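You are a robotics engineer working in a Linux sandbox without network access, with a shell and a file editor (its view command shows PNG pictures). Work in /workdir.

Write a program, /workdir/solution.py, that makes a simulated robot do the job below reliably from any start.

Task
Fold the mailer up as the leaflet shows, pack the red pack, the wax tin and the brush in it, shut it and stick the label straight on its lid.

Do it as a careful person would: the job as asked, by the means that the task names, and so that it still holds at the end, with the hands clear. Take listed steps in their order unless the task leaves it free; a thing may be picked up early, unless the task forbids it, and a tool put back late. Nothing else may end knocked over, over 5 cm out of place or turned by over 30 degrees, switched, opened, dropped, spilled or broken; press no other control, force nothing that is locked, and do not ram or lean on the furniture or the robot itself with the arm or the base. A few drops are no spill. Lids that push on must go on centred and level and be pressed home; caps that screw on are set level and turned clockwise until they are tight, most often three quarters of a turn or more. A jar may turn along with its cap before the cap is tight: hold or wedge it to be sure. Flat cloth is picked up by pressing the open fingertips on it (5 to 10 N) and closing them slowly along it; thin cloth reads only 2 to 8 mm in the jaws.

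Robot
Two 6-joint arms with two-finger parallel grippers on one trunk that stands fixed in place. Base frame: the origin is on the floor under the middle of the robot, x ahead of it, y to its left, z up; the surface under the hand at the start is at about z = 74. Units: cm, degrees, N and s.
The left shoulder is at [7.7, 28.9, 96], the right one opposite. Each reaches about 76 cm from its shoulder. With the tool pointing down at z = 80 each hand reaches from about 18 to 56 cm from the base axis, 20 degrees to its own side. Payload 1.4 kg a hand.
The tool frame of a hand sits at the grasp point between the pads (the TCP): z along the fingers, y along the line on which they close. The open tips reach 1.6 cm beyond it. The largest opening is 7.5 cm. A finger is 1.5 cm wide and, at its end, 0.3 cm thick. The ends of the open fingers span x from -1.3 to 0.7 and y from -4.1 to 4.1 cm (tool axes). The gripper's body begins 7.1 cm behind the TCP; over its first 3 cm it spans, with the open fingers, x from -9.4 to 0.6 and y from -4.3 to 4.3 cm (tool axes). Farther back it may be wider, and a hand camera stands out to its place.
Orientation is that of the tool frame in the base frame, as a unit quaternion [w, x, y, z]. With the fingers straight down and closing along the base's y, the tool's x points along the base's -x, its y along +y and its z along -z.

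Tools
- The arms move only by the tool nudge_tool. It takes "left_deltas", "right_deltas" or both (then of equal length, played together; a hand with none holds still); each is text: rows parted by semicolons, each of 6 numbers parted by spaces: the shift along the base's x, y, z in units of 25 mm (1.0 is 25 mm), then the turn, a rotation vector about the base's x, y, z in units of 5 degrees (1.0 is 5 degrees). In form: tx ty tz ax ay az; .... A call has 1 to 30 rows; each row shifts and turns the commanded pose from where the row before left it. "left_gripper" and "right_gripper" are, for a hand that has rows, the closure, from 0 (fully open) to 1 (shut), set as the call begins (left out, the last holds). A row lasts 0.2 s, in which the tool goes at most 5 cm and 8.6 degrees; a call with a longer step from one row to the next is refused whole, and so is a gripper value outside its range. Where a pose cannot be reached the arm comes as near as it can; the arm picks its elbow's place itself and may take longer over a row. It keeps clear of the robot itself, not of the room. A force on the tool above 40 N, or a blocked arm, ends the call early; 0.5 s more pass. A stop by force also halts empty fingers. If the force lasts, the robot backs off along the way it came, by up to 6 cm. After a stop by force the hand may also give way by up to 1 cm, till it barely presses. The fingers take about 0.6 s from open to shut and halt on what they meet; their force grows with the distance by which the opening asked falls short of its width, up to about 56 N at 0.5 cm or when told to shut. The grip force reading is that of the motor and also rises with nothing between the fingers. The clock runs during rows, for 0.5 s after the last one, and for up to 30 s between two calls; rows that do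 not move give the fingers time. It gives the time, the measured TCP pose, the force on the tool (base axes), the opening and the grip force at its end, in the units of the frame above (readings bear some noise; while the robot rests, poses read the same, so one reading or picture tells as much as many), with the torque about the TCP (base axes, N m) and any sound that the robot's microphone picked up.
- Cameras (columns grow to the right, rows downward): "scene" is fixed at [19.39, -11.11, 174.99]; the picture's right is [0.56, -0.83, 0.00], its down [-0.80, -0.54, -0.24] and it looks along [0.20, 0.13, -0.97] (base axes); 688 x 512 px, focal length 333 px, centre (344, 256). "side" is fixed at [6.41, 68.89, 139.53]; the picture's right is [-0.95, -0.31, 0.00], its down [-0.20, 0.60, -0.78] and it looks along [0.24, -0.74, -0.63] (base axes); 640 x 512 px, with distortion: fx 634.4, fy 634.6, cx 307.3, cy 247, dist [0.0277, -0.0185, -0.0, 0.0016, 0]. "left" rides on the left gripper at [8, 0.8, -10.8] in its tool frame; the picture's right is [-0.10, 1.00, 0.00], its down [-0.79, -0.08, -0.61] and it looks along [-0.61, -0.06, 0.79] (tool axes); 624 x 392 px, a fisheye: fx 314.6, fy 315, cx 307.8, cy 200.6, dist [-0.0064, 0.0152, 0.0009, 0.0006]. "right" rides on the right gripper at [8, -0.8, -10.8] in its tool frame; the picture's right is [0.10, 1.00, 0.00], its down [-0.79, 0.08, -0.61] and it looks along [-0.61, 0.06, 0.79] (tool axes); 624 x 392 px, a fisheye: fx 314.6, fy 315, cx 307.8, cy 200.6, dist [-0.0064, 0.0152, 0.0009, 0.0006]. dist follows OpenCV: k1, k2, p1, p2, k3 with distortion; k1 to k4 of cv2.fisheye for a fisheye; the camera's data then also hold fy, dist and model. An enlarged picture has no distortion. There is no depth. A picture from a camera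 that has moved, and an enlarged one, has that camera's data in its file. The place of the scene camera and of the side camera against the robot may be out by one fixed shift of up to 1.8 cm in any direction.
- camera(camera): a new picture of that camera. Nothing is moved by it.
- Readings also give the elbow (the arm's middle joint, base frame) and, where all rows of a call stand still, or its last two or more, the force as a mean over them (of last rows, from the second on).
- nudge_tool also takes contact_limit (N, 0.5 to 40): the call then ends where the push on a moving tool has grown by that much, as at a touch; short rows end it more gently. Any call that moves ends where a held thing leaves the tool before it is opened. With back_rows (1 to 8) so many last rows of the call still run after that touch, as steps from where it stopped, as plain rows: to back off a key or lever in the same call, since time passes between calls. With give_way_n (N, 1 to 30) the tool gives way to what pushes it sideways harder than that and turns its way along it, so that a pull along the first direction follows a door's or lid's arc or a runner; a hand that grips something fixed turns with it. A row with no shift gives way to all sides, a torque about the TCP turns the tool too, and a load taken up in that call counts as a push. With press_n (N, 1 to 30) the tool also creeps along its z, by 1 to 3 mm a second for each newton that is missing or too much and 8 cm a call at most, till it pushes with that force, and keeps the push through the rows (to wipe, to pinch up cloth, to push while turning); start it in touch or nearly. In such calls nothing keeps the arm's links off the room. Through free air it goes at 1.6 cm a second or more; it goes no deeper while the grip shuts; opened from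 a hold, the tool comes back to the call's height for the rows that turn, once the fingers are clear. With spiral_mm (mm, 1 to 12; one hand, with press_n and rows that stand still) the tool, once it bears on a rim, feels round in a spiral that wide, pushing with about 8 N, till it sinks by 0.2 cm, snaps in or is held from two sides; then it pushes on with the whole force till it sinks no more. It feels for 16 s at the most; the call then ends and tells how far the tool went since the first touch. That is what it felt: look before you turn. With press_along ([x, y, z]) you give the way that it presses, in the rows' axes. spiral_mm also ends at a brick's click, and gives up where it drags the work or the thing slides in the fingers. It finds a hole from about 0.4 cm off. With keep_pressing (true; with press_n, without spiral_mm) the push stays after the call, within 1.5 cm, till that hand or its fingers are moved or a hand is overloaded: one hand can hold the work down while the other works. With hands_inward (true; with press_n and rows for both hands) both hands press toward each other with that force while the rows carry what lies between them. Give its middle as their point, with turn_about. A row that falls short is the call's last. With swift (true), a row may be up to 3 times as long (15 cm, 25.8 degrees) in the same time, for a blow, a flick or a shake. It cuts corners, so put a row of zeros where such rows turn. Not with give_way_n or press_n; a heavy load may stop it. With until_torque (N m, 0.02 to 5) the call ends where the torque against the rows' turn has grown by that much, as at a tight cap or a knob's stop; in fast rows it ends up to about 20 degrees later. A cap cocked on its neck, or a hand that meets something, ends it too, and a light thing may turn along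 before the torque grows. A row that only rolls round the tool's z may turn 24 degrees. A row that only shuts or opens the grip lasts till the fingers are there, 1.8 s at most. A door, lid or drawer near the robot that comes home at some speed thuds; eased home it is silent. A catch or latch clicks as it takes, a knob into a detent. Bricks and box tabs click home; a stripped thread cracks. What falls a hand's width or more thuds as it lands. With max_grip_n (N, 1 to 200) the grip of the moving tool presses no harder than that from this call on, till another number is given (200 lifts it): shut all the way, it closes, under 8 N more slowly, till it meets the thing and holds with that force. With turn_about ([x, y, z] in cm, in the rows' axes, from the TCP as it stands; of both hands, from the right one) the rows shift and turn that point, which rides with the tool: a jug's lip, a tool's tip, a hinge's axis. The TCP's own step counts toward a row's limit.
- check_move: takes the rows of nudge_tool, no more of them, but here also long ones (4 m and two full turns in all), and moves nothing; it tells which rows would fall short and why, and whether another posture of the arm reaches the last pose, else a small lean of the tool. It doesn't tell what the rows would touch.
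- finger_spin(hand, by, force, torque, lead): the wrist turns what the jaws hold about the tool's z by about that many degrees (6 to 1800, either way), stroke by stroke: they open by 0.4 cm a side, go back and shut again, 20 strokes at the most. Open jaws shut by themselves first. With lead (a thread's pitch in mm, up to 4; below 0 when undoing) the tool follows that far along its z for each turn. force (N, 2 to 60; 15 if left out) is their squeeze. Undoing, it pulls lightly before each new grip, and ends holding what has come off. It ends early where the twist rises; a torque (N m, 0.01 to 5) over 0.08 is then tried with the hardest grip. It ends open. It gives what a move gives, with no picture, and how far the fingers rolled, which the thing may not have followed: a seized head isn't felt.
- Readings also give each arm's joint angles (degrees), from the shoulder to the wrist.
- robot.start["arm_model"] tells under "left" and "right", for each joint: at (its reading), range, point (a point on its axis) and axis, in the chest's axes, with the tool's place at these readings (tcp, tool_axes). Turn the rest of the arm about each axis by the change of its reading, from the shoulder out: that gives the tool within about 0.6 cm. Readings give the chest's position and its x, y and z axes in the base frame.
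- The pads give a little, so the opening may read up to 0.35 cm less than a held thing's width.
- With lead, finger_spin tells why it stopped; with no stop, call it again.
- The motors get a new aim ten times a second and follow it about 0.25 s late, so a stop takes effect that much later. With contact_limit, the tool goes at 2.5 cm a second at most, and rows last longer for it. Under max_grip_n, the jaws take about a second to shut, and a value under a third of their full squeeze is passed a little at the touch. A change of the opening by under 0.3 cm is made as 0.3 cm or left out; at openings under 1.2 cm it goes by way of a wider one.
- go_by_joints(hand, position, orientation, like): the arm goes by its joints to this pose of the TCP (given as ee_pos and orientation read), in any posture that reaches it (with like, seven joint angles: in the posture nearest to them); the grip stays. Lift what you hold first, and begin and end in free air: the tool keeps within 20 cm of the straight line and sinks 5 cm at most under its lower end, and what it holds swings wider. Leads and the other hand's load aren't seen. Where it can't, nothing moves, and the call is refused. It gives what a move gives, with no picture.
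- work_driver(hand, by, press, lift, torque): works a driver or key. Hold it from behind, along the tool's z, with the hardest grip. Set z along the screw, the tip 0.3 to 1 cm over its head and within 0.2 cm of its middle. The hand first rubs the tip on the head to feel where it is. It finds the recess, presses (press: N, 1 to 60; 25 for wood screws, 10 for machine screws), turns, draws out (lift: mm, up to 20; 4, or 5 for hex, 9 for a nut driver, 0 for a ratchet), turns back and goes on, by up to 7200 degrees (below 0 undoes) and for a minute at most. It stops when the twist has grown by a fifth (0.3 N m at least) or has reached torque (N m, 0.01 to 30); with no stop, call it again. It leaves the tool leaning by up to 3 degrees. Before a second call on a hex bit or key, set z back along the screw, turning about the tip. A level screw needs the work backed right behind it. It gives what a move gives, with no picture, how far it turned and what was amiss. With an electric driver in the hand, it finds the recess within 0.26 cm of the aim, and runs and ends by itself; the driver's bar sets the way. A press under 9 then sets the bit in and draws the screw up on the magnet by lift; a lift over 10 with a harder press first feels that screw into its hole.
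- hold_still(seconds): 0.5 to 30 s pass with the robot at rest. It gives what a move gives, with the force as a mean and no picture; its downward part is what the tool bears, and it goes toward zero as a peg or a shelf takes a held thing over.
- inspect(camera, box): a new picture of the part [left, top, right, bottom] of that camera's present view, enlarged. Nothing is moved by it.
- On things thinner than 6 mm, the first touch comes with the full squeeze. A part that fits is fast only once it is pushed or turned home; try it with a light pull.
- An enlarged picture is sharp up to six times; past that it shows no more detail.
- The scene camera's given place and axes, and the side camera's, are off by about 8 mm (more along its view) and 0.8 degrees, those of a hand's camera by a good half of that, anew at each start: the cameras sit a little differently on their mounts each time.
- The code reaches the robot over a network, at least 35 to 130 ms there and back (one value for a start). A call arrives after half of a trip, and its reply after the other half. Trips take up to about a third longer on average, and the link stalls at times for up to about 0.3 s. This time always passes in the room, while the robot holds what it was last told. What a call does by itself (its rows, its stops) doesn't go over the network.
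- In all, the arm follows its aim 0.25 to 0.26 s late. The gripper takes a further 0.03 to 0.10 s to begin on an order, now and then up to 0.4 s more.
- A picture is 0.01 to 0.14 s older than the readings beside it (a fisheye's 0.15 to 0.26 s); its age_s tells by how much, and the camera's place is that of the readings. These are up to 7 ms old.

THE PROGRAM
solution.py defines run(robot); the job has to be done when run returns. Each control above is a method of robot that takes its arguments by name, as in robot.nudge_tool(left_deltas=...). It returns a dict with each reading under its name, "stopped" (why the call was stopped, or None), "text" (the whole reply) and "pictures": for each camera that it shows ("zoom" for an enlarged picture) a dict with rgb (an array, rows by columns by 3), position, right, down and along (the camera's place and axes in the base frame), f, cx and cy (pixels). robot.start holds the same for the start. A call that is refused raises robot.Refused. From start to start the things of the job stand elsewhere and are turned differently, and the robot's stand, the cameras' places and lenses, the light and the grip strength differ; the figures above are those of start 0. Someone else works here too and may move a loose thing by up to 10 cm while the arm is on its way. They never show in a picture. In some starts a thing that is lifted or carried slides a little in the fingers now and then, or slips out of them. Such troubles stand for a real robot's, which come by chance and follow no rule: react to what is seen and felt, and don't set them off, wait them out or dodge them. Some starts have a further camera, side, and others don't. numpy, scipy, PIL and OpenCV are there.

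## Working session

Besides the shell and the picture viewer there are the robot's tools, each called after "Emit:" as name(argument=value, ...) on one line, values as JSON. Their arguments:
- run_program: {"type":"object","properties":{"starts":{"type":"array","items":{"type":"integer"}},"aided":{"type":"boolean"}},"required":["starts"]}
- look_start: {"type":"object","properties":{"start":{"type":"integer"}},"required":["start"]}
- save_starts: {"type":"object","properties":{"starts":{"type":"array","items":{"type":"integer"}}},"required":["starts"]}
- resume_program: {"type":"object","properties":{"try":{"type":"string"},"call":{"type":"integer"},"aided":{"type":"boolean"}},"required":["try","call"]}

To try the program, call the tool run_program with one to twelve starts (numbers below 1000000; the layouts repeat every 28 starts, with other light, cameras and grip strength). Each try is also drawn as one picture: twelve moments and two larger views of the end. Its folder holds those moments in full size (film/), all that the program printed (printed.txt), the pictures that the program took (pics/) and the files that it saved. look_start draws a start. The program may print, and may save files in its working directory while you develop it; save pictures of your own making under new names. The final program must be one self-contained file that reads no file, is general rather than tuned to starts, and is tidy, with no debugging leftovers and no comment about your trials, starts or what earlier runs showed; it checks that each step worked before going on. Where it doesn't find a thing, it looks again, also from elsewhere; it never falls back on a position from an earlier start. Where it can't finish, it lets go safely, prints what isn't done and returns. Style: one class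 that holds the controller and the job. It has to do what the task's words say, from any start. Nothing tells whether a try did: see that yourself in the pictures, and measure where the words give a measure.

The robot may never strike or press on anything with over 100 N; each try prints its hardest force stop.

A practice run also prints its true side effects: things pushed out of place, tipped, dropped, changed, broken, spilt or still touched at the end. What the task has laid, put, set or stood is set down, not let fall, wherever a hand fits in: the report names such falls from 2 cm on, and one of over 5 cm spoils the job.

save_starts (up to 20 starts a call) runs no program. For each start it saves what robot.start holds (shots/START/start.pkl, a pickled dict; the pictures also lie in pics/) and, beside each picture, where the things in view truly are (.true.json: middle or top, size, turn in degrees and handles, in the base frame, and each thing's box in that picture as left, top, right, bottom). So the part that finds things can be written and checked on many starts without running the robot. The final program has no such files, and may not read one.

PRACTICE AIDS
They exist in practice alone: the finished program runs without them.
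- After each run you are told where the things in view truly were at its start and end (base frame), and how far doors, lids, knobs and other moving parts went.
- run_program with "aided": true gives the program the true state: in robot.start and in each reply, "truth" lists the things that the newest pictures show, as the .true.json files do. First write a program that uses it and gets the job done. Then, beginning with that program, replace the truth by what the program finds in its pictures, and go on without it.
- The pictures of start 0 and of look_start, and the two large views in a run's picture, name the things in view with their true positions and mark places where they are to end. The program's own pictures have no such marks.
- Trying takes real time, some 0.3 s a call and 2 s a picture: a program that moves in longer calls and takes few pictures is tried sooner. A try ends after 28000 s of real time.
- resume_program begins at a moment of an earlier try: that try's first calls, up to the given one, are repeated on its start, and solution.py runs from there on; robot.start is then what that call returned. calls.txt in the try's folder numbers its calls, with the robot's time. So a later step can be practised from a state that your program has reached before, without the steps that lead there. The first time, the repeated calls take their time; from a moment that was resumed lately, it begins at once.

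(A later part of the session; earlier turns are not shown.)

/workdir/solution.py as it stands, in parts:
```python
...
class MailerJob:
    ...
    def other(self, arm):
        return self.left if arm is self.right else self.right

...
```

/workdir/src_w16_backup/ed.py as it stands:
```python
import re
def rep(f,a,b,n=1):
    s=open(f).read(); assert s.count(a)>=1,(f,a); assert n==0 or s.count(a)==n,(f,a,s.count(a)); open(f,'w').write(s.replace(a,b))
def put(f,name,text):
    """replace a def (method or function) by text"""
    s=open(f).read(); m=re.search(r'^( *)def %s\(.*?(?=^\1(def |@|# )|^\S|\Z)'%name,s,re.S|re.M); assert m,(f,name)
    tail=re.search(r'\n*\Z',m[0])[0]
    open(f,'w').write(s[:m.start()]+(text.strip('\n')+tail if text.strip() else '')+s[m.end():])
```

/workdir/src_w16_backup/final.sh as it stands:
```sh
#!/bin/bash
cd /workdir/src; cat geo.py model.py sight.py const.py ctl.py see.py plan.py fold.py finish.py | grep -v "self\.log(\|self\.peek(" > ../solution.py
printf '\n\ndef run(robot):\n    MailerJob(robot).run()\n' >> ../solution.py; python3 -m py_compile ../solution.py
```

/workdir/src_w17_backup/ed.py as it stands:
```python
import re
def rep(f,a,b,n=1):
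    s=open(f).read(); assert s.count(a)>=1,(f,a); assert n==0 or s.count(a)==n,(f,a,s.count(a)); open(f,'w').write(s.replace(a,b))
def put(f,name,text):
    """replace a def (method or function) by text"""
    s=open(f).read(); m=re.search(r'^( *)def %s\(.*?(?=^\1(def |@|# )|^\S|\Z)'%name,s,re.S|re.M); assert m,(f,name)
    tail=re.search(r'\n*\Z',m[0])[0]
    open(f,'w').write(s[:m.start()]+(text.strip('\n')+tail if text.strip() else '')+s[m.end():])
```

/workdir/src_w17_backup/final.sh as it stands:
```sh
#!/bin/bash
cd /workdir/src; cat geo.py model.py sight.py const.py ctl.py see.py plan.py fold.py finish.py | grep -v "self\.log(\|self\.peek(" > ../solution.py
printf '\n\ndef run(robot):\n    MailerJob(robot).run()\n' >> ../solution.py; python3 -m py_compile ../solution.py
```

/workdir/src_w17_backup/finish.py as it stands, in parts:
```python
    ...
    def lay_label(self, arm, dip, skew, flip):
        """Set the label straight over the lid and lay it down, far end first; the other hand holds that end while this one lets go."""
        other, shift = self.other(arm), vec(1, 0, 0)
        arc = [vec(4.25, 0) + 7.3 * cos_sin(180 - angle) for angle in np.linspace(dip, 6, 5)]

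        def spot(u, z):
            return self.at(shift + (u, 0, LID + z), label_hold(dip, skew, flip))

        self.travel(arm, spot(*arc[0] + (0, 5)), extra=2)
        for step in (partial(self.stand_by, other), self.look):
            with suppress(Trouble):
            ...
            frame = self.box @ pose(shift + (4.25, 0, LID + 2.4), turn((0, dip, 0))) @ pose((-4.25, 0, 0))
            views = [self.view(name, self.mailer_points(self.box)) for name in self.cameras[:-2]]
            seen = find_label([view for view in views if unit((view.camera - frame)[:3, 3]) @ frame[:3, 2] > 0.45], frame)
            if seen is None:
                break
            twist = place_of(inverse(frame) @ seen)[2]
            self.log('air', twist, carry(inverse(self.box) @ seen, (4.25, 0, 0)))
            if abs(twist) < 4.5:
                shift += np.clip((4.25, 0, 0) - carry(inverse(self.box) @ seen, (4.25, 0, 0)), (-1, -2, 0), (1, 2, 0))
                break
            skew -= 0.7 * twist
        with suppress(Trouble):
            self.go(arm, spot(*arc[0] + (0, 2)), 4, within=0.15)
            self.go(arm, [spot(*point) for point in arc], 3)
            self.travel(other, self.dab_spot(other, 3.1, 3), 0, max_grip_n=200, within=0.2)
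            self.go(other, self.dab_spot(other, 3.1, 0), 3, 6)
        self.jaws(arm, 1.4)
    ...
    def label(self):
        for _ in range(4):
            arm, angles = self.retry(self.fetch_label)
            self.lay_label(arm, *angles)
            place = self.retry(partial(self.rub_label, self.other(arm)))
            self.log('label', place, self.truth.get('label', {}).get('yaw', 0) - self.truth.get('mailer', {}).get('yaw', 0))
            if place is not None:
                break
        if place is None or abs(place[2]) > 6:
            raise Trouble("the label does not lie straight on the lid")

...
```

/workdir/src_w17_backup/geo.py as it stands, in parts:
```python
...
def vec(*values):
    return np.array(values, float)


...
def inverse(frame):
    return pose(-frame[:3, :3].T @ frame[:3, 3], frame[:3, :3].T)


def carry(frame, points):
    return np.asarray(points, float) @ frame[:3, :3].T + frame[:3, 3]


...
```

View /workdir/tmp/a.png

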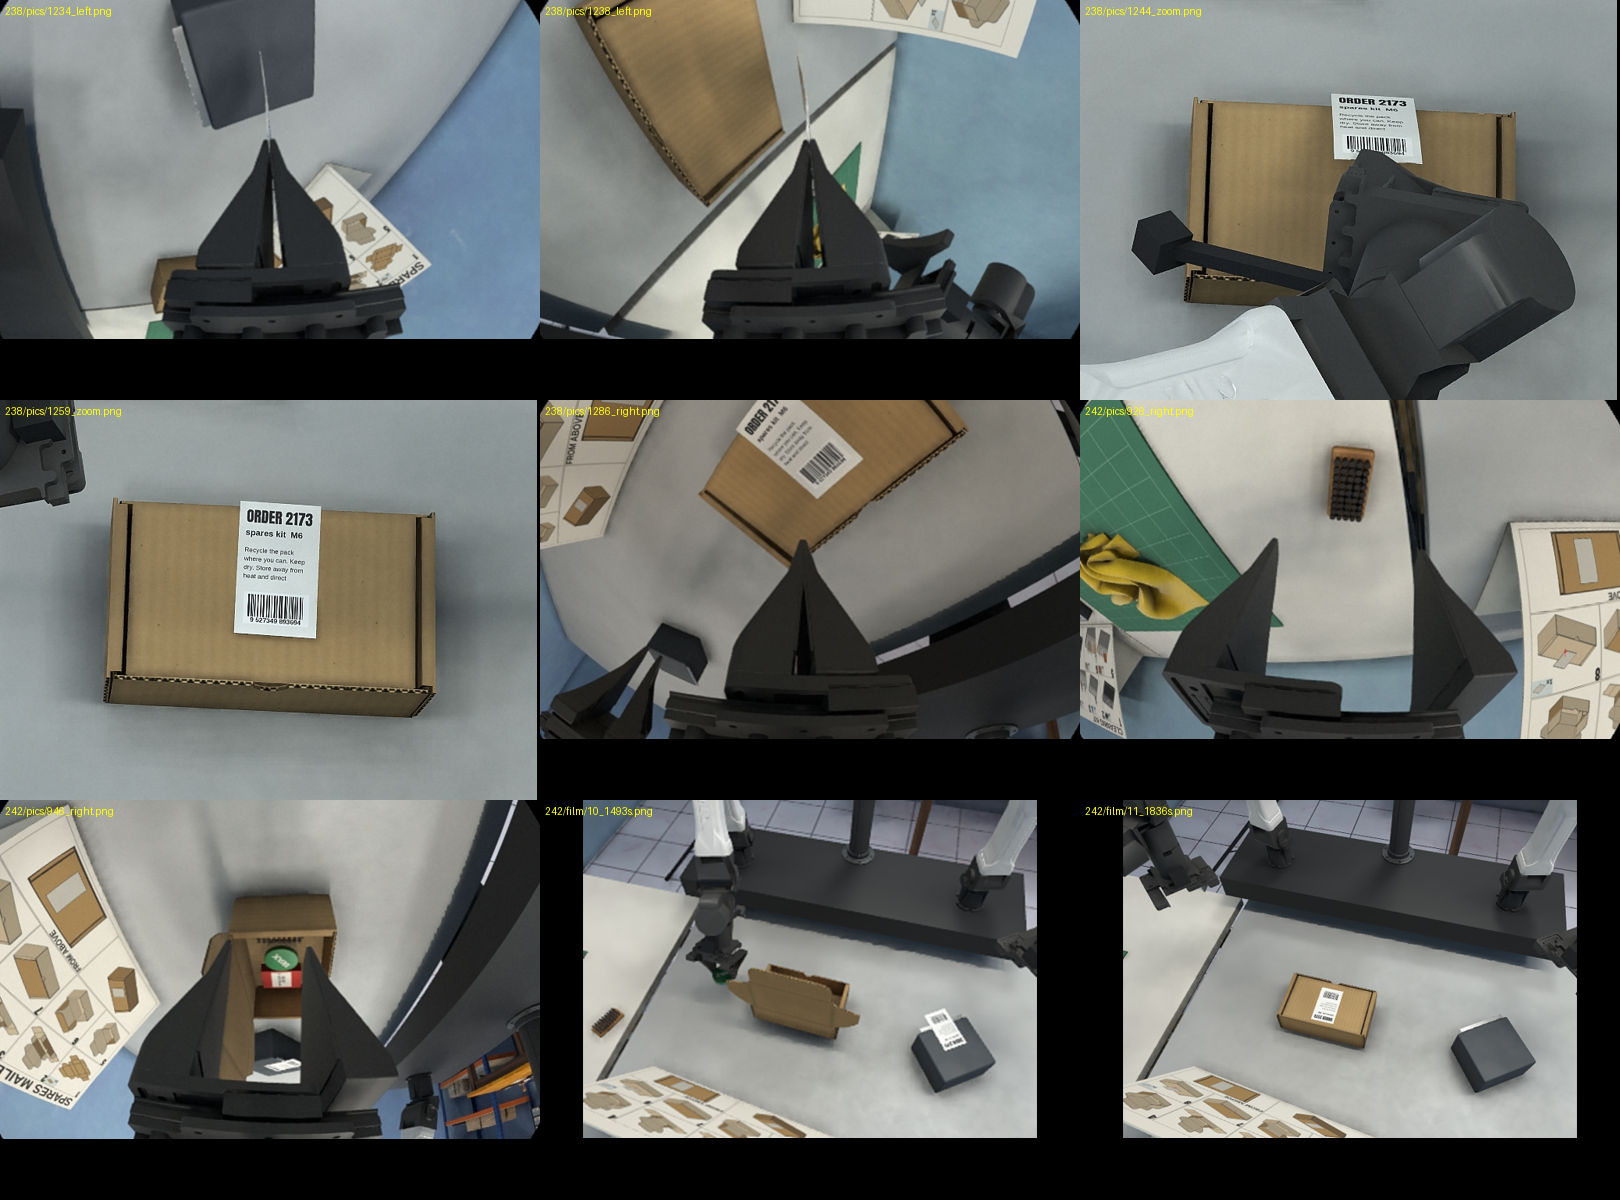

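```bash
cd /workdir/runs; for f in $(grep -l " air " */log.txt | tail -42); do echo "$(dirname $f) $(grep ' label plan' $f | tail -1 | cut -d' ' -f4-8) | $(grep ' air ' $f | tail -1 | sed 's/.*\[/[/') | $(grep ' label [\[N]' $f | tail -1 | sed 's/.*label//; s/\].*/]/')"; done; cd ../src; cat lib.py | head -30; grep -n "def make_view" -A22 sight.py
```

```text
129_start17 left -1 15 60 40 | [ 43.39  -4.43 -33.35] | ', 'centre': [44.9, -4.8, 80.4]
130_start0 left 1 -15 75 40 | [ 4.69 -0.15  7.74] |  [ 0.29  0.   -0.  ]
130_start1 left 1 -15 50 40 | [5.17 0.08 8.66] |  [-0.26 -0.68 -9.  ]
130_start13 left 1 -15 40 40 | [4.69 0.15 8.39] |  [-0.15 -0.3   1.5 ]
130_start21 left 1 0 50 40 | [3.98 0.17 9.45] |  [0.64 0.   1.5 ]
130_start22 left -1 -15 40 40 | [ 4.28 -0.2   9.33] |  [0.59 0.15 1.5 ]
130_start24 left 1 -15 50 40 | [ 4.63 -0.02  7.79] |  [1.71 0.45 1.5 ]
130_start25 left -1 -15 40 40 | [4.66 0.   7.77] |  [ 0.15 -0.04  0.38]
130_start26 left 1 0 40 40 | [ 4.62 -0.02  9.04] |  [0.28 0.   0.  ]
130_start27 right -1 15 40 40 | [ 4.37 -0.11  8.98] |  [ 0.41  0.08 -1.5 ]
130_start8 right -1 30 50 54 | [ 4.69 -0.49  8.88] |  [-0.3   0.22 -1.5 ]
132_start10 left -1 -7.5 40 40 | [ 4.33 -0.02  9.62] |  [ 0.45  0.34 -0.  ]
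132_start14 left 1 -15.0 68 40 | [ 3.87  0.52 10.01] |  [ 0.9 -0.6  1.5]
132_start15 left 1 -22.5 50 40 | [4.92 0.64 9.4 ] |  [ 0.22 -0.07  0.  ]
132_start16 left 1 -7.5 60 40 | [ 4.77 -0.11  8.98] |  [ 0.15  0.3  -0.  ]
132_start19 left -1 -15.0 40 40 | [5.76 0.19 8.95] |  [-0.3   0.19  3.  ]
132_start3 left 1 -7.5 50 40 | [ 4.64 -0.43  8.36] |  [0.15 0.07 2.25]
132_start5 left -1 -7.5 50 40 | [4.37 0.22 8.78] |  [ 0.3  -0.    0.75]
132_start7 left 1 0.0 50 40 | [4.33 0.24 9.23] |  [0.75 0.   2.25]
135_start30 left 1 0.0 60 40 | [ 4.1  -0.    9.81] |  [0.6 0.6 1.5]
135_start31 left 1 -7.5 50 40 | [5.16 0.28 8.25] |  [0.07 0.22 1.5 ]
135_start32 left -1 -7.5 40 40 | [ 4.21 -0.06  9.66] |  [0.52 0.38 0.38]
135_start34 left 1 -7.5 40 40 | [ 4.85 -0.15  7.98] |  [0.03 0.3  0.38]
135_start39 left 1 -15.0 60 40 | [ 4.91 -0.21  9.14] |  [-0.15 -0.08 -0.  ]
135_start40 left 1 -7.5 40 40 | [4.79 0.08 8.89] |  [-0.    0.22 -0.  ]
135_start45 left 1 0.0 50 40 | [ 4.39 -0.11  9.57] |  [0.3 0.  1.5]
135_start46 left 1 -7.5 50 40 | [4.49 0.11 7.7 ] |  [ 0.56 -0.04  1.5 ]
135_start48 left 1 -7.5 40 40 | [4.74 0.06 9.01] |  [0.19 0.   3.  ]
137_start33 left -1 -7.5 50 40 | [4.85 0.23 7.98] |  [0.22 0.   1.5 ]
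137_start41 left 1 -7.5 40 40 | [4.64 0.06 8.2 ] |  [ 0.36  0.08 -0.  ]
137_start49 left 1 -7.5 50 40 | [4.75 0.06 8.41] |  [ 0.3   0.45 -1.5 ]
137_start50 left 1 -7.5 68 40 | [4.82 0.52 7.76] |  [0.52 0.   3.75]
137_start52 left 1 -7.5 40 40 | [ 4.33 -0.21  9.5 ] |  [1.47 0.52 0.  ]
137_start57 right -1 7.5 40 40 | [ 5.1  -0.11  8.68] |  [-0.31  0.08 -1.5 ]
139_start35 left 1 0.0 50 40 | [ 4.59 -0.08  8.57] |  [ 0.3 -0.   1.5]
139_start43 left 1 -7.5 60 40 | [4.54 0.09 9.18] |  [ 0.52  0.   -2.29]
139_start47 left -1 -15.0 40 40 | [4.93 0.24 7.55] |  [-0.   0.   1.5]
139_start54 left 1 0.0 40 40 | [4.62 0.13 9.38] |  [0.48 0.08 0.75]
139_start56 right -1 30.0 40 54 | [4.74 0.63 8.82] |  [-0.15 -0.53  0.75]
139_start58 left 1 0.0 60 40 | [ 3.96 -0.12  9.93] |  [ 0.57  0.   -0.  ]
139_start64 right -1 30.0 50 54 | [ 4.86 -0.38  9.03] |  [-0.22  0.22  0.  ]
144_start215 left -1 -15.0 40 40 | [5.18 0.   8.77] |  [-0.    0.45  3.75]
import pickle,sys,time,glob
for f in('geo','model','sight','const'): exec(open(f'/workdir/src/{f}.py').read())
sys.path.append('/workdir/dev'); from u import mont
np.set_printoptions(precision=2,suppress=True,linewidth=200)
def rundir(r): 
    a=str(r).split('_'); return sorted(glob.glob('/workdir/runs/%s_start%s'%('*' if a[0]=='l' else '%03d'%int(a[0]),a[1] if a[1:] else '*')))[-1]
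def recs(r):
    f=open(rundir(r)+'/views.pkl','rb'); o=[]
    while f.peek(1): o.append(pickle.load(f))
    st=pickle.load(open(rundir(r)+'/start.pkl','rb')); c={n:colour_cast(p) for n,p in st['pictures'].items()}
    for d in o: d['cast']=c[d['name']]
    return o
def mk(d):
    p=dict(d['picture']); p['rgb']=cv2.imdecode(p['rgb'],1)[...,::-1].copy(); v=make_view(p,d['camera'],d.get('cast',1),())
    v.seen*=np.unpackbits(d['seen'])[:v.card.size].reshape(v.card.shape); v.card*=np.maximum(v.seen,(v.card>0)&(v.red>.45)); v.d=d; return v
def draw(v,box=None,folds=None,ev=False):
    d=v.d; im=v.picture['rgb'].copy() if ev is False else np.repeat((np.clip(v.card if ev is True else ev,-1,1)*127+128).astype(np.uint8)[...,None],3,2)
    box=d['box'] if box is None else box
    if box is not None:
        for q in project(v.picture,v.camera,carry(box,mailer_rims(d['folds'] if folds is None else folds)[:,0])): cv2.circle(im,tuple(np.clip(q,-9,999).round().astype(int)),1,(255,0,255))
    cv2.putText(im,'%d %s'%(d['n'],d['name']),(5,25),0,.9,(255,255,0),2); return im
def show(ims,n=3,k=.7): mont(ims,'/workdir/tmp/a.png',n,k)
26:def make_view(picture, camera, cast, hidden):
27-    """A picture with its colours measured against the table's, and `card`: 1 on cardboard, -1 off it, 0 where unsure."""
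28-    rgb = (cv2.GaussianBlur(picture["rgb"].astype(np.float32), (0, 0), 0.8) + 8) / cast
29-    some = rgb[::4, ::4].reshape(-1, 3)
30-    plain = some[np.ptp(np.log(some), axis=1) < 0.22]
31-    plain = plain[plain[:, 1] > max(70, 0.5 * np.percentile(some[:, 0], 95))]
32-    red, green, blue = np.moveaxis(rgb / (np.median(plain, 0) if len(plain) > 100 else np.percentile(some[:, 0], 95)), 2, 0)
33-    card = np.clip(np.log(red / blue) / 0.23 - 1, -1, 1)
34-    sure = (np.abs(np.log(red * blue / green ** 2) + 0.1) < 0.35) & (red > np.where(card > 0, 0.2, 0.55))
35-    view = SimpleNamespace(picture=picture, camera=camera, red=red, green=green, blue=blue, maps={},
36-                           card=(card * sure).astype(np.float32), seen=np.ones(card.shape, np.float32))
37-    if picture.get("model") == "fisheye":
38-        view.seen = cv2.circle(0 * view.seen, (int(picture["cx"]), int(picture["cy"])), int(picture["f"]), 1, -1)
39-    for points in hidden:
40-        view.seen[solid_mask(view, points) > 0] = 0
41-    view.card *= np.maximum(view.seen, (card > 0) & (red > 0.45))
42-    return view
43-
44-
45-@lru_cache(None)
46-def panel_rim(name):
47-    """Points around a panel of the flat blank, each followed by one just outside, one farther along and one above."""
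48-    outline = PANELS[name].outline
```

```bash
cd /workdir/src; cat > p_.py <<'EOF'
from ed import *
rep('finish.py','other, shift = self.other(arm), vec(1, 0, 0)','other, shift = self.other(arm), vec(0.25, 0, 0)')
rep('finish.py','shift += np.clip((4.25, 0, 0) - carry(inverse(self.box) @ seen, (4.25, 0, 0)), (-1, -2, 0), (1, 2, 0))',
 'shift[1] -= np.clip(carry(inverse(self.box) @ seen, (4.25, 0, 0))[1], -2, 2)')
rep('finish.py','if place is None or abs(place[2]) > 6:','if place is None or np.any(np.abs(place) > (1.5, 6, 6)):')
EOF
python3 p_.py; grep -n "def vec" -A2 geo.py; ./final.sh; cd ..; diff final_v3.py solution.py; cp solution.py final_v4.py
```

```text
35:def vec(*values):
36-    return np.array(values, float)
37-
2031c2031
<         other, shift = self.other(arm), vec(1, 0, 0)
---
>         other, shift = self.other(arm), vec(0.25, 0, 0)
2050c2050
<                 shift += np.clip((4.25, 0, 0) - carry(inverse(self.box) @ seen, (4.25, 0, 0)), (-1, -2, 0), (1, 2, 0))
---
>                 shift[1] -= np.clip(carry(inverse(self.box) @ seen, (4.25, 0, 0))[1], -2, 2)
2091c2091
<         if place is None or abs(place[2]) > 6:
---
>         if place is None or np.any(np.abs(place) > (1.5, 6, 6)):
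```

Emit:
run_program(starts=[247,248,249,250,251,252,253,254,255,256,260,266])

```text
start 247: the program ran to its end; ended at 1885 s after 1055 calls; force stops 0; side effects: none; picture: runs/157_start247/film.png
truly, at the start (base frame, cm): mailer middle [29.3, 5.1, 74.1], turned -56.0 degrees; red pack middle [31.7, -28.9, 74.8], turned -30.0 degrees; mailer inside top [29.7, 5.3, 74.3], turned -56.0 degrees; wax tin middle [52.5, -10.0, 74.8], turned 54.0 degrees; brush middle [52.7, -21.7, 74.9], turned 120.0 degrees; label middle [29.0, 35.7, 81.5], turned -79.0 degrees; mailer right inner wall middle [40.6, -11.3, 74.1], turned to 0.0 degrees (shut 90.0, open 0.0); mailer right wall top middle [38.7, -8.5, 74.1], turned to 0.0 degrees (shut 90.0, open 0.0); mailer right front ear middle [29.0, -9.7, 74.1], turned to -0.0 degrees (shut 90.0, open 0.0); mailer right outer wall middle [36.7, -5.6, 74.1], turned to -0.0 degrees (shut 90.0, open 0.0); mailer left back ear middle [29.7, 19.9, 74.1], turned to 0.0 degrees (shut 90.0, open 0.0); mailer back wall middle [36.6, 10.1, 74.1], turned to -0.0 degrees (shut 90.0, open 0.0); mailer left outer wall middle [22.0, 15.8, 74.1], turned to -0.0 degrees (shut 90.0, open 0.0); mailer left wall top middle [20.0, 18.7, 74.1], turned to 0.0 degrees (shut 90.0, open 0.0); mailer left lid wing middle [37.5, 24.1, 74.1], turned to 0.0 degrees (shut 90.0, open 0.0); mailer lid middle [43.7, 15.0, 74.1], turned to -0.0 degrees (shut 90.0, open 0.0)
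truly, at the end (base frame, cm): mailer middle [42.2, -6.6, 74.1], turned -91.0 degrees; red pack middle [42.4, -1.4, 75.1], turned -90.0 degrees; mailer inside top [42.6, -6.6, 74.3], turned -91.0 degrees; wax tin middle [42.8, -6.2, 75.1], turned 41.0 degrees; brush middle [41.9, -11.3, 75.2], turned 89.0 degrees; label middle [41.0, -6.7, 80.3], turned -91.0 degrees; label feeder middle [33.0, 36.5, 77.7], turned -79.0 degrees; mailer right wall top middle [42.1, -16.1, 80.5], turned to 85.4 degrees (shut 90.0, open 0.0); mailer right front ear middle [38.9, -16.0, 77.2], turned to 89.5 degrees (shut 90.0, open 0.0); mailer right outer wall middle [42.1, -16.4, 77.3], turned to 89.6 degrees (shut 90.0, open 0.0); mailer right inner wall middle [42.1, -15.7, 77.4], turned to 94.0 degrees (shut 90.0, open 0.0); mailer right lid wing middle [42.2, -14.7, 78.0], turned to 103.3 degrees (shut 90.0, open 0.0); mailer right back ear middle [45.2, -16.1, 77.1], turned to 89.5 degrees (shut 90.0, open 0.0); mailer lid middle [42.2, -6.6, 80.2], turned to 91.2 degrees (shut 90.0, open 0.0); mailer front wall middle [36.5, -6.5, 77.3], turned to 89.2 degrees (shut 90.0, open 0.0); mailer tuck flap middle [36.8, -6.5, 77.2], turned to 88.4 degrees (shut 90.0, open 0.0)
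truly, parts that move: mailer right inner wall turns from 90 (shut) to 0 (open) degrees: 0 at the start, 0 to 97.5 on the way, 94 at the end; mailer right wall top turns from 90 (shut) to 0 (open) degrees: 0 at the start, -0.1 to 99.6 on the way, 85.4 at the end; mailer right front ear turns from 90 (shut) to 0 (open) degrees: -0 at the start, -31.2 to 172 on the way, 89.5 at the end; mailer right outer wall turns from 90 (shut) to 0 (open) degrees: -0 at the start, -0 to 90.5 on the way, 89.6 at the end; mailer left back ear turns from 90 (shut) to 0 (open) degrees: 0 at the start, 0 to 169.6 on the way, 89.5 at the end; mailer back wall turns from 90 (shut) to 0 (open) degrees: -0 at the start, -0 to 91.2 on the way, 91.2 at the end; mailer left outer wall turns from 90 (shut) to 0 (open) degrees: -0 at the start, -0.4 to 90.5 on the way, 89.6 at the end; mailer left wall top turns from 90 (shut) to 0 (open) degrees: 0 at the start, 0 to 99.7 on the way, 84.3 at the end

start 248: the program ran to its end; ended at 1597 s after 920 calls; force stops 0; side effects: none; picture: runs/157_start248/film.png
truly, at the start (base frame, cm): mailer middle [29.9, 1.1, 74.1], turned -86.0 degrees; red pack middle [40.4, -26.3, 74.8], turned 82.0 degrees; mailer inside top [30.3, 1.1, 74.3], turned -86.0 degrees; wax tin middle [48.4, -21.0, 74.8], turned -97.0 degrees; brush middle [62.2, -14.6, 74.9], turned 41.0 degrees; label middle [48.5, 38.0, 81.5], turned -58.0 degrees; mailer right inner wall middle [31.3, -18.8, 74.1], turned to 0.0 degrees (shut 90.0, open 0.0); mailer right wall top middle [31.1, -15.4, 74.1], turned to 0.0 degrees (shut 90.0, open 0.0); mailer right outer wall middle [30.8, -11.9, 74.1], turned to -0.0 degrees (shut 90.0, open 0.0); mailer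 left outer wall middle [29.0, 14.0, 74.1], turned to -0.0 degrees (shut 90.0, open 0.0); mailer right front ear middle [22.1, -11.5, 74.1], turned to -0.0 degrees (shut 90.0, open 0.0); mailer left wall top middle [28.8, 17.5, 74.1], turned to 0.0 degrees (shut 90.0, open 0.0); mailer left back ear middle [37.7, 13.6, 74.1], turned to 0.0 degrees (shut 90.0, open 0.0); mailer left inner wall middle [28.5, 20.9, 74.1], turned to 0.0 degrees (shut 90.0, open 0.0); mailer right back ear middle [39.4, -10.3, 74.1], turned to 0.0 degrees (shut 90.0, open 0.0); mailer left front ear middle [20.5, 12.4, 74.1], turned to -0.0 degrees (shut 90.0, open 0.0)
truly, at the end (base frame, cm): mailer middle [42.4, -6.3, 74.1], turned -90.0 degrees; mailer inside top [42.8, -6.3, 74.3], turned -90.0 degrees; wax tin middle [42.2, -5.7, 75.1], turned -97.0 degrees; brush middle [42.1, -11.2, 75.2], turned 90.0 degrees; label middle [42.3, -6.3, 80.4], turned -89.0 degrees; label feeder middle [52.0, 40.2, 77.7], turned -58.0 degrees; mailer right wall top middle [42.4, -15.9, 80.5], turned to 84.2 degrees (shut 90.0, open 0.0); mailer right front ear middle [39.2, -15.9, 77.2], turned to 89.5 degrees (shut 90.0, open 0.0); mailer right outer wall middle [42.4, -16.2, 77.3], turned to 89.6 degrees (shut 90.0, open 0.0); mailer right inner wall middle [42.4, -15.5, 77.4], turned to 95.1 degrees (shut 90.0, open 0.0); mailer right lid wing middle [42.5, -14.5, 78.0], turned to 103.2 degrees (shut 90.0, open 0.0); mailer right back ear middle [45.5, -15.8, 77.1], turned to 89.5 degrees (shut 90.0, open 0.0); mailer lid middle [42.4, -6.3, 80.2], turned to 91.2 degrees (shut 90.0, open 0.0); mailer front wall middle [36.7, -6.4, 77.3], turned to 89.2 degrees (shut 90.0, open 0.0); mailer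 tuck flap middle [37.0, -6.4, 77.2], turned to 88.4 degrees (shut 90.0, open 0.0); mailer left wall top middle [42.3, 3.2, 80.5], turned to 83.1 degrees (shut 90.0, open 0.0)
truly, parts that move: mailer right inner wall turns from 90 (shut) to 0 (open) degrees: 0 at the start, 0 to 97.7 on the way, 95.1 at the end; mailer right wall top turns from 90 (shut) to 0 (open) degrees: 0 at the start, 0 to 99.3 on the way, 84.2 at the end; mailer right outer wall turns from 90 (shut) to 0 (open) degrees: -0 at the start, -0.1 to 90.5 on the way, 89.6 at the end; mailer left outer wall turns from 90 (shut) to 0 (open) degrees: -0 at the start, -0 to 90.5 on the way, 89.6 at the end; mailer right front ear turns from 90 (shut) to 0 (open) degrees: -0 at the start, -27.8 to 172 on the way, 89.5 at the end; mailer left wall top turns from 90 (shut) to 0 (open) degrees: 0 at the start, 0 to 98.6 on the way, 83.1 at the end; mailer left back ear turns from 90 (shut) to 0 (open) degrees: 0 at the start, 0 to 171 on the way, 89.5 at the end; mailer left inner wall turns from 90 (shut) to 0 (open) degrees: 0 at the start, 0 to 106.6 on the way, 96.2 at the end

start 249: the program ran to its end; ended at 1740 s after 983 calls; force stops 1, the hardest at 96 N; side effects: none; picture: runs/157_start249/film.png
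truly, at the start (base frame, cm): mailer middle [27.3, 3.5, 74.1], turned -103.0 degrees; red pack middle [27.8, -27.4, 74.8], turned 45.0 degrees; mailer inside top [27.6, 3.4, 74.3], turned -103.0 degrees; wax tin middle [50.4, -20.5, 74.8], turned 153.0 degrees; brush middle [34.1, -39.7, 74.9], turned -15.0 degrees; label middle [40.8, 32.8, 81.5], turned -113.0 degrees; mailer front wall middle [18.7, 5.5, 74.1], turned to 0.0 degrees (shut 90.0, open 0.0); mailer right inner wall middle [22.7, -15.9, 74.1], turned to 0.0 degrees (shut 90.0, open 0.0); mailer back wall middle [35.8, 1.5, 74.1], turned to -0.0 degrees (shut 90.0, open 0.0); mailer right wall top middle [23.5, -12.6, 74.1], turned to 0.0 degrees (shut 90.0, open 0.0); mailer left outer wall middle [30.2, 16.2, 74.1], turned to -0.0 degrees (shut 90.0, open 0.0); mailer left front ear middle [21.5, 17.1, 74.1], turned to -0.0 degrees (shut 90.0, open 0.0); mailer right outer wall middle [24.3, -9.2, 74.1], turned to -0.0 degrees (shut 90.0, open 0.0); mailer right back ear middle [33.0, -10.2, 74.1], turned to 0.0 degrees (shut 90.0, open 0.0); mailer left back ear middle [38.4, 13.2, 74.1], turned to 0.0 degrees (shut 90.0, open 0.0); mailer left wall top middle [31.0, 19.6, 74.1], turned to 0.0 degrees (shut 90.0, open 0.0)
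truly, at the end (base frame, cm): mailer middle [41.6, 1.7, 74.1], turned -85.0 degrees; red pack middle [41.4, 6.7, 75.1], turned 97.0 degrees; mailer inside top [42.0, 1.7, 74.3], turned -85.0 degrees; wax tin middle [41.5, 0.7, 75.1], turned 142.0 degrees; brush middle [44.1, -4.7, 75.9], turned 97.0 degrees; label middle [40.8, 32.8, 81.5], turned -113.0 degrees; label feeder middle [44.5, 31.3, 77.7], turned -113.0 degrees; mailer left lid wing middle [46.5, 13.2, 86.0], turned to 0.0 degrees (shut 90.0, open 0.0); mailer left wall top middle [40.8, 11.2, 80.5], turned to 79.7 degrees (shut 90.0, open 0.0); mailer left front ear middle [37.6, 10.9, 77.2], turned to 89.5 degrees (shut 90.0, open 0.0); mailer left outer wall middle [40.8, 11.5, 77.3], turned to 89.6 degrees (shut 90.0, open 0.0); mailer left inner wall middle [40.8, 10.8, 77.5], turned to 99.6 degrees (shut 90.0, open 0.0); mailer right lid wing middle [48.4, -8.8, 86.0], turned to 0.7 degrees (shut 90.0, open 0.0); mailer left back ear middle [44.0, 11.5, 77.2], turned to 89.5 degrees (shut 90.0, open 0.0); mailer right wall top middle [42.5, -7.8, 80.5], turned to 85.9 degrees (shut 90.0, open 0.0); mailer right front ear middle [39.3, -8.1, 77.2], turned to 89.5 degrees (shut 90.0, open 0.0)
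truly, parts that move: mailer front wall turns from 90 (shut) to 0 (open) degrees: 0 at the start, 0 to 143.5 on the way, 89.1 at the end; mailer right inner wall turns from 90 (shut) to 0 (open) degrees: 0 at the start, -0.1 to 98.5 on the way, 93.4 at the end; mailer back wall turns from 90 (shut) to 0 (open) degrees: -0 at the start, -0.1 to 89.5 on the way, 89.2 at the end; mailer right wall top turns from 90 (shut) to 0 (open) degrees: 0 at the start, 0 to 99.4 on the way, 85.9 at the end; mailer left outer wall turns from 90 (shut) to 0 (open) degrees: -0 at the start, -0 to 90.5 on the way, 89.6 at the end; mailer left front ear turns from 90 (shut) to 0 (open) degrees: -0 at the start, -19.5 to 172 on the way, 89.5 at the end; mailer right outer wall turns from 90 (shut) to 0 (open) degrees: -0 at the start, -0.1 to 90.5 on the way, 89.6 at the end; mailer right back ear turns from 90 (shut) to 0 (open) degrees: 0 at the start, -0.1 to 170.3 on the way, 89.5 at the end
Stopped: the brush was not found. Not done: packing it, shutting it, labelling it.

start 250: the program ran to its end; ended at 1521 s after 862 calls; force stops 0; side effects: none; picture: runs/157_start250/film.png
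truly, at the start (base frame, cm): mailer middle [32.8, -0.8, 74.1], turned -68.0 degrees; red pack middle [28.3, -28.5, 74.8], turned 61.0 degrees; mailer inside top [33.1, -0.7, 74.3], turned -68.0 degrees; wax tin middle [61.6, -11.3, 74.8], turned -90.0 degrees; brush middle [53.3, -14.6, 74.9], turned -59.0 degrees; label middle [53.6, 35.7, 81.5], turned -109.0 degrees; mailer left outer wall middle [27.8, 11.2, 74.1], turned to -0.0 degrees (shut 90.0, open 0.0); mailer left wall top middle [26.5, 14.4, 74.1], turned to 0.0 degrees (shut 90.0, open 0.0); mailer right front ear middle [29.3, -15.2, 74.1], turned to -0.0 degrees (shut 90.0, open 0.0); mailer left back ear middle [36.2, 13.6, 74.1], turned to 0.0 degrees (shut 90.0, open 0.0); mailer left inner wall middle [25.2, 17.6, 74.1], turned to 0.0 degrees (shut 90.0, open 0.0); mailer right outer wall middle [37.7, -12.9, 74.1], turned to -0.0 degrees (shut 90.0, open 0.0); mailer right wall top middle [39.0, -16.1, 74.1], turned to 0.0 degrees (shut 90.0, open 0.0); mailer front wall middle [24.6, -4.2, 74.1], turned to 0.0 degrees (shut 90.0, open 0.0); mailer left front ear middle [20.2, 7.0, 74.1], turned to -0.0 degrees (shut 90.0, open 0.0); mailer right inner wall middle [40.3, -19.2, 74.1], turned to 0.0 degrees (shut 90.0, open 0.0)
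truly, at the end (base frame, cm): mailer middle [42.6, -3.8, 74.1], turned -89.0 degrees; red pack middle [42.6, 1.5, 75.1], turned 92.0 degrees; mailer inside top [43.0, -3.8, 74.3], turned -89.0 degrees; wax tin middle [43.3, -3.3, 75.1], turned 153.0 degrees; brush middle [42.4, -8.6, 75.2], turned -90.0 degrees; label middle [42.7, -3.6, 80.4], turned -89.0 degrees; label feeder middle [57.4, 34.4, 77.7], turned -109.0 degrees; mailer right wall top middle [42.7, -13.3, 80.4], turned to 92.0 degrees (shut 90.0, open 0.0); mailer right front ear middle [39.5, -13.4, 77.2], turned to 89.5 degrees (shut 90.0, open 0.0); mailer right outer wall middle [42.7, -13.7, 77.3], turned to 89.6 degrees (shut 90.0, open 0.0); mailer right inner wall middle [42.7, -12.9, 77.3], turned to 87.3 degrees (shut 90.0, open 0.0); mailer right lid wing middle [42.8, -12.0, 78.0], turned to 103.2 degrees (shut 90.0, open 0.0); mailer right back ear middle [45.8, -13.3, 77.1], turned to 89.5 degrees (shut 90.0, open 0.0); mailer left wall top middle [42.4, 5.7, 80.5], turned to 85.3 degrees (shut 90.0, open 0.0); mailer left front ear middle [39.3, 5.6, 77.2], turned to 89.9 degrees (shut 90.0, open 0.0); mailer left outer wall middle [42.4, 6.0, 77.3], turned to 89.6 degrees (shut 90.0, open 0.0)
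truly, parts that move: mailer left outer wall turns from 90 (shut) to 0 (open) degrees: -0 at the start, -0.1 to 90.5 on the way, 89.6 at the end; mailer left wall top turns from 90 (shut) to 0 (open) degrees: 0 at the start, 0 to 99.4 on the way, 85.3 at the end; mailer right front ear turns from 90 (shut) to 0 (open) degrees: -0 at the start, -35.5 to 172 on the way, 89.5 at the end; mailer left back ear turns from 90 (shut) to 0 (open) degrees: 0 at the start, -0.1 to 169.3 on the way, 90 at the end; mailer left inner wall turns from 90 (shut) to 0 (open) degrees: 0 at the start, 0 to 107.5 on the way, 94.1 at the end; mailer right outer wall turns from 90 (shut) to 0 (open) degrees: -0 at the start, -0 to 90.5 on the way, 89.6 at the end; mailer right wall top turns from 90 (shut) to 0 (open) degrees: 0 at the start, 0 to 99.5 on the way, 92 at the end; mailer front wall turns from 90 (shut) to 0 (open) degrees: 0 at the start, 0 to 148.8 on the way, 89.2 at the end

start 251: the program ran to its end; ended at 1825 s after 1027 calls; force stops 0; side effects: none; picture: runs/157_start251/film.png
truly, at the start (base frame, cm): mailer middle [22.6, -0.6, 74.1], turned -102.0 degrees; red pack middle [35.1, -27.8, 74.8], turned -4.0 degrees; mailer inside top [23.0, -0.7, 74.3], turned -102.0 degrees; wax tin middle [53.1, -28.6, 74.8], turned 108.0 degrees; brush middle [49.2, -19.1, 74.9], turned 30.0 degrees; label middle [40.6, 26.7, 81.5], turned -72.0 degrees; mailer right back ear middle [28.7, -14.1, 74.1], turned to 0.0 degrees (shut 90.0, open 0.0); mailer right lid wing middle [37.5, -14.9, 74.1], turned to 0.0 degrees (shut 90.0, open 0.0); mailer back wall middle [31.2, -2.3, 74.1], turned to -0.0 degrees (shut 90.0, open 0.0); mailer left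 back ear middle [33.5, 9.4, 74.1], turned to 0.0 degrees (shut 90.0, open 0.0); mailer left outer wall middle [25.2, 12.2, 74.1], turned to -0.0 degrees (shut 90.0, open 0.0); mailer right inner wall middle [18.6, -20.1, 74.1], turned to 0.0 degrees (shut 90.0, open 0.0); mailer right wall top middle [19.3, -16.7, 74.1], turned to 0.0 degrees (shut 90.0, open 0.0); mailer left wall top middle [25.9, 15.6, 74.1], turned to 0.0 degrees (shut 90.0, open 0.0); mailer right outer wall middle [20.0, -13.3, 74.1], turned to -0.0 degrees (shut 90.0, open 0.0); mailer front wall middle [14.0, 1.2, 74.1], turned to 0.0 degrees (shut 90.0, open 0.0)
truly, at the end (base frame, cm): mailer middle [42.5, -5.8, 74.1], turned -90.0 degrees; red pack middle [42.2, -0.6, 75.1], turned -89.0 degrees; mailer inside top [42.9, -5.8, 74.3], turned -90.0 degrees; wax tin middle [42.9, -5.3, 75.1], turned 143.0 degrees; brush middle [41.9, -10.6, 75.2], turned 87.0 degrees; label middle [42.8, -5.8, 80.4], turned -92.0 degrees; label feeder middle [44.4, 28.0, 77.7], turned -72.0 degrees; mailer right wall top middle [42.4, -15.3, 80.5], turned to 86.0 degrees (shut 90.0, open 0.0); mailer right front ear middle [39.2, -15.3, 77.2], turned to 89.5 degrees (shut 90.0, open 0.0); mailer right outer wall middle [42.4, -15.7, 77.3], turned to 89.6 degrees (shut 90.0, open 0.0); mailer right inner wall middle [42.4, -15.0, 77.4], turned to 93.3 degrees (shut 90.0, open 0.0); mailer right lid wing middle [42.5, -14.0, 78.0], turned to 103.2 degrees (shut 90.0, open 0.0); mailer right back ear middle [45.5, -15.4, 77.1], turned to 89.5 degrees (shut 90.0, open 0.0); mailer lid middle [42.5, -5.8, 80.2], turned to 91.3 degrees (shut 90.0, open 0.0); mailer front wall middle [36.8, -5.8, 77.3], turned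 to 89.2 degrees (shut 90.0, open 0.0); mailer tuck flap middle [37.1, -5.8, 77.2], turned to 88.3 degrees (shut 90.0, open 0.0)
truly, parts that move: mailer right back ear turns from 90 (shut) to 0 (open) degrees: 0 at the start, 0 to 170.2 on the way, 89.5 at the end; mailer right lid wing turns from 90 (shut) to 0 (open) degrees: 0 at the start, -0.1 to 172 on the way, 103.2 at the end; mailer back wall turns from 90 (shut) to 0 (open) degrees: -0 at the start, -0 to 91.2 on the way, 91.1 at the end; mailer left back ear turns from 90 (shut) to 0 (open) degrees: 0 at the start, 0 to 171.5 on the way, 89.5 at the end; mailer left outer wall turns from 90 (shut) to 0 (open) degrees: -0 at the start, -0.6 to 90.4 on the way, 89.6 at the end; mailer right inner wall turns from 90 (shut) to 0 (open) degrees: 0 at the start, 0 to 95.5 on the way, 93.3 at the end; mailer right wall top turns from 90 (shut) to 0 (open) degrees: 0 at the start, 0 to 99.5 on the way, 86 at the end; mailer left wall top turns from 90 (shut) to 0 (open) degrees: 0 at the start, 0 to 99.7 on the way, 80.5 at the end

start 252: the program ran to its end; ended at 1824 s after 1020 calls; force stops 0; side effects: none; picture: runs/157_start252/film.png
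truly, at the start (base frame, cm): mailer middle [31.3, 2.7, 74.1], turned -82.0 degrees; red pack middle [22.1, -24.4, 74.8], turned 34.0 degrees; mailer inside top [31.7, 2.7, 74.3], turned -82.0 degrees; wax tin middle [34.6, -27.1, 74.8], turned -168.0 degrees; brush middle [54.7, -16.7, 74.9], turned -5.0 degrees; label middle [38.3, 32.6, 81.5], turned -88.0 degrees; mailer right inner wall middle [34.1, -17.0, 74.1], turned to 0.0 degrees (shut 90.0, open 0.0); mailer right wall top middle [33.6, -13.6, 74.1], turned to 0.0 degrees (shut 90.0, open 0.0); mailer right outer wall middle [33.1, -10.2, 74.1], turned to -0.0 degrees (shut 90.0, open 0.0); mailer right back ear middle [41.6, -8.0, 74.1], turned to 0.0 degrees (shut 90.0, open 0.0); mailer right front ear middle [24.4, -10.4, 74.1], turned to -0.0 degrees (shut 90.0, open 0.0); mailer front wall middle [22.6, 1.5, 74.1], turned to 0.0 degrees (shut 90.0, open 0.0); mailer left front ear middle [21.1, 13.3, 74.1], turned to -0.0 degrees (shut 90.0, open 0.0); mailer left outer wall middle [29.5, 15.6, 74.1], turned to -0.0 degrees (shut 90.0, open 0.0); mailer left wall top middle [29.0, 19.0, 74.1], turned to 0.0 degrees (shut 90.0, open 0.0); mailer right lid wing middle [50.2, -5.8, 74.1], turned to 0.0 degrees (shut 90.0, open 0.0)
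truly, at the end (base frame, cm): mailer middle [41.9, -5.6, 74.1], turned -91.0 degrees; mailer inside top [42.3, -5.6, 74.3], turned -91.0 degrees; wax tin middle [42.5, -5.2, 75.1], turned 98.0 degrees; brush middle [41.8, -10.5, 75.2], turned -92.0 degrees; label middle [41.4, -5.8, 80.4], turned -91.0 degrees; label feeder middle [42.3, 32.7, 77.7], turned -88.0 degrees; mailer right wall top middle [41.8, -15.2, 80.5], turned to 82.4 degrees (shut 90.0, open 0.0); mailer right front ear middle [38.6, -15.1, 77.2], turned to 89.5 degrees (shut 90.0, open 0.0); mailer right outer wall middle [41.8, -15.5, 77.3], turned to 89.6 degrees (shut 90.0, open 0.0); mailer right inner wall middle [41.8, -14.8, 77.4], turned to 96.9 degrees (shut 90.0, open 0.0); mailer right lid wing middle [41.9, -13.8, 78.0], turned to 103.3 degrees (shut 90.0, open 0.0); mailer right back ear middle [44.9, -15.2, 77.1], turned to 89.5 degrees (shut 90.0, open 0.0); mailer lid middle [42.0, -5.6, 80.2], turned to 91.2 degrees (shut 90.0, open 0.0); mailer front wall middle [36.2, -5.5, 77.3], turned to 89.2 degrees (shut 90.0, open 0.0); mailer tuck flap middle [36.5, -5.5, 77.2], turned to 88.4 degrees (shut 90.0, open 0.0); mailer left wall top middle [42.1, 3.9, 80.5], turned to 80.3 degrees (shut 90.0, open 0.0)
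truly, parts that move: mailer right inner wall turns from 90 (shut) to 0 (open) degrees: 0 at the start, 0 to 109.3 on the way, 96.9 at the end; mailer right wall top turns from 90 (shut) to 0 (open) degrees: 0 at the start, 0 to 99.4 on the way, 82.4 at the end; mailer right outer wall turns from 90 (shut) to 0 (open) degrees: -0 at the start, -0 to 90.4 on the way, 89.6 at the end; mailer right back ear turns from 90 (shut) to 0 (open) degrees: 0 at the start, 0 to 170.7 on the way, 89.5 at the end; mailer right front ear turns from 90 (shut) to 0 (open) degrees: -0 at the start, -27.9 to 172 on the way, 89.5 at the end; mailer front wall turns from 90 (shut) to 0 (open) degrees: 0 at the start, 0 to 146.7 on the way, 89.2 at the end; mailer left front ear turns from 90 (shut) to 0 (open) degrees: -0 at the start, -27.9 to 172 on the way, 89.5 at the end; mailer left outer wall turns from 90 (shut) to 0 (open) degrees: -0 at the start, -0 to 90.4 on the way, 89.6 at the end

start 253: the program ran to its end; ended at 1676 s after 1030 calls; force stops 1, the hardest at 67 N; side effects: none; picture: runs/157_start253/film.png
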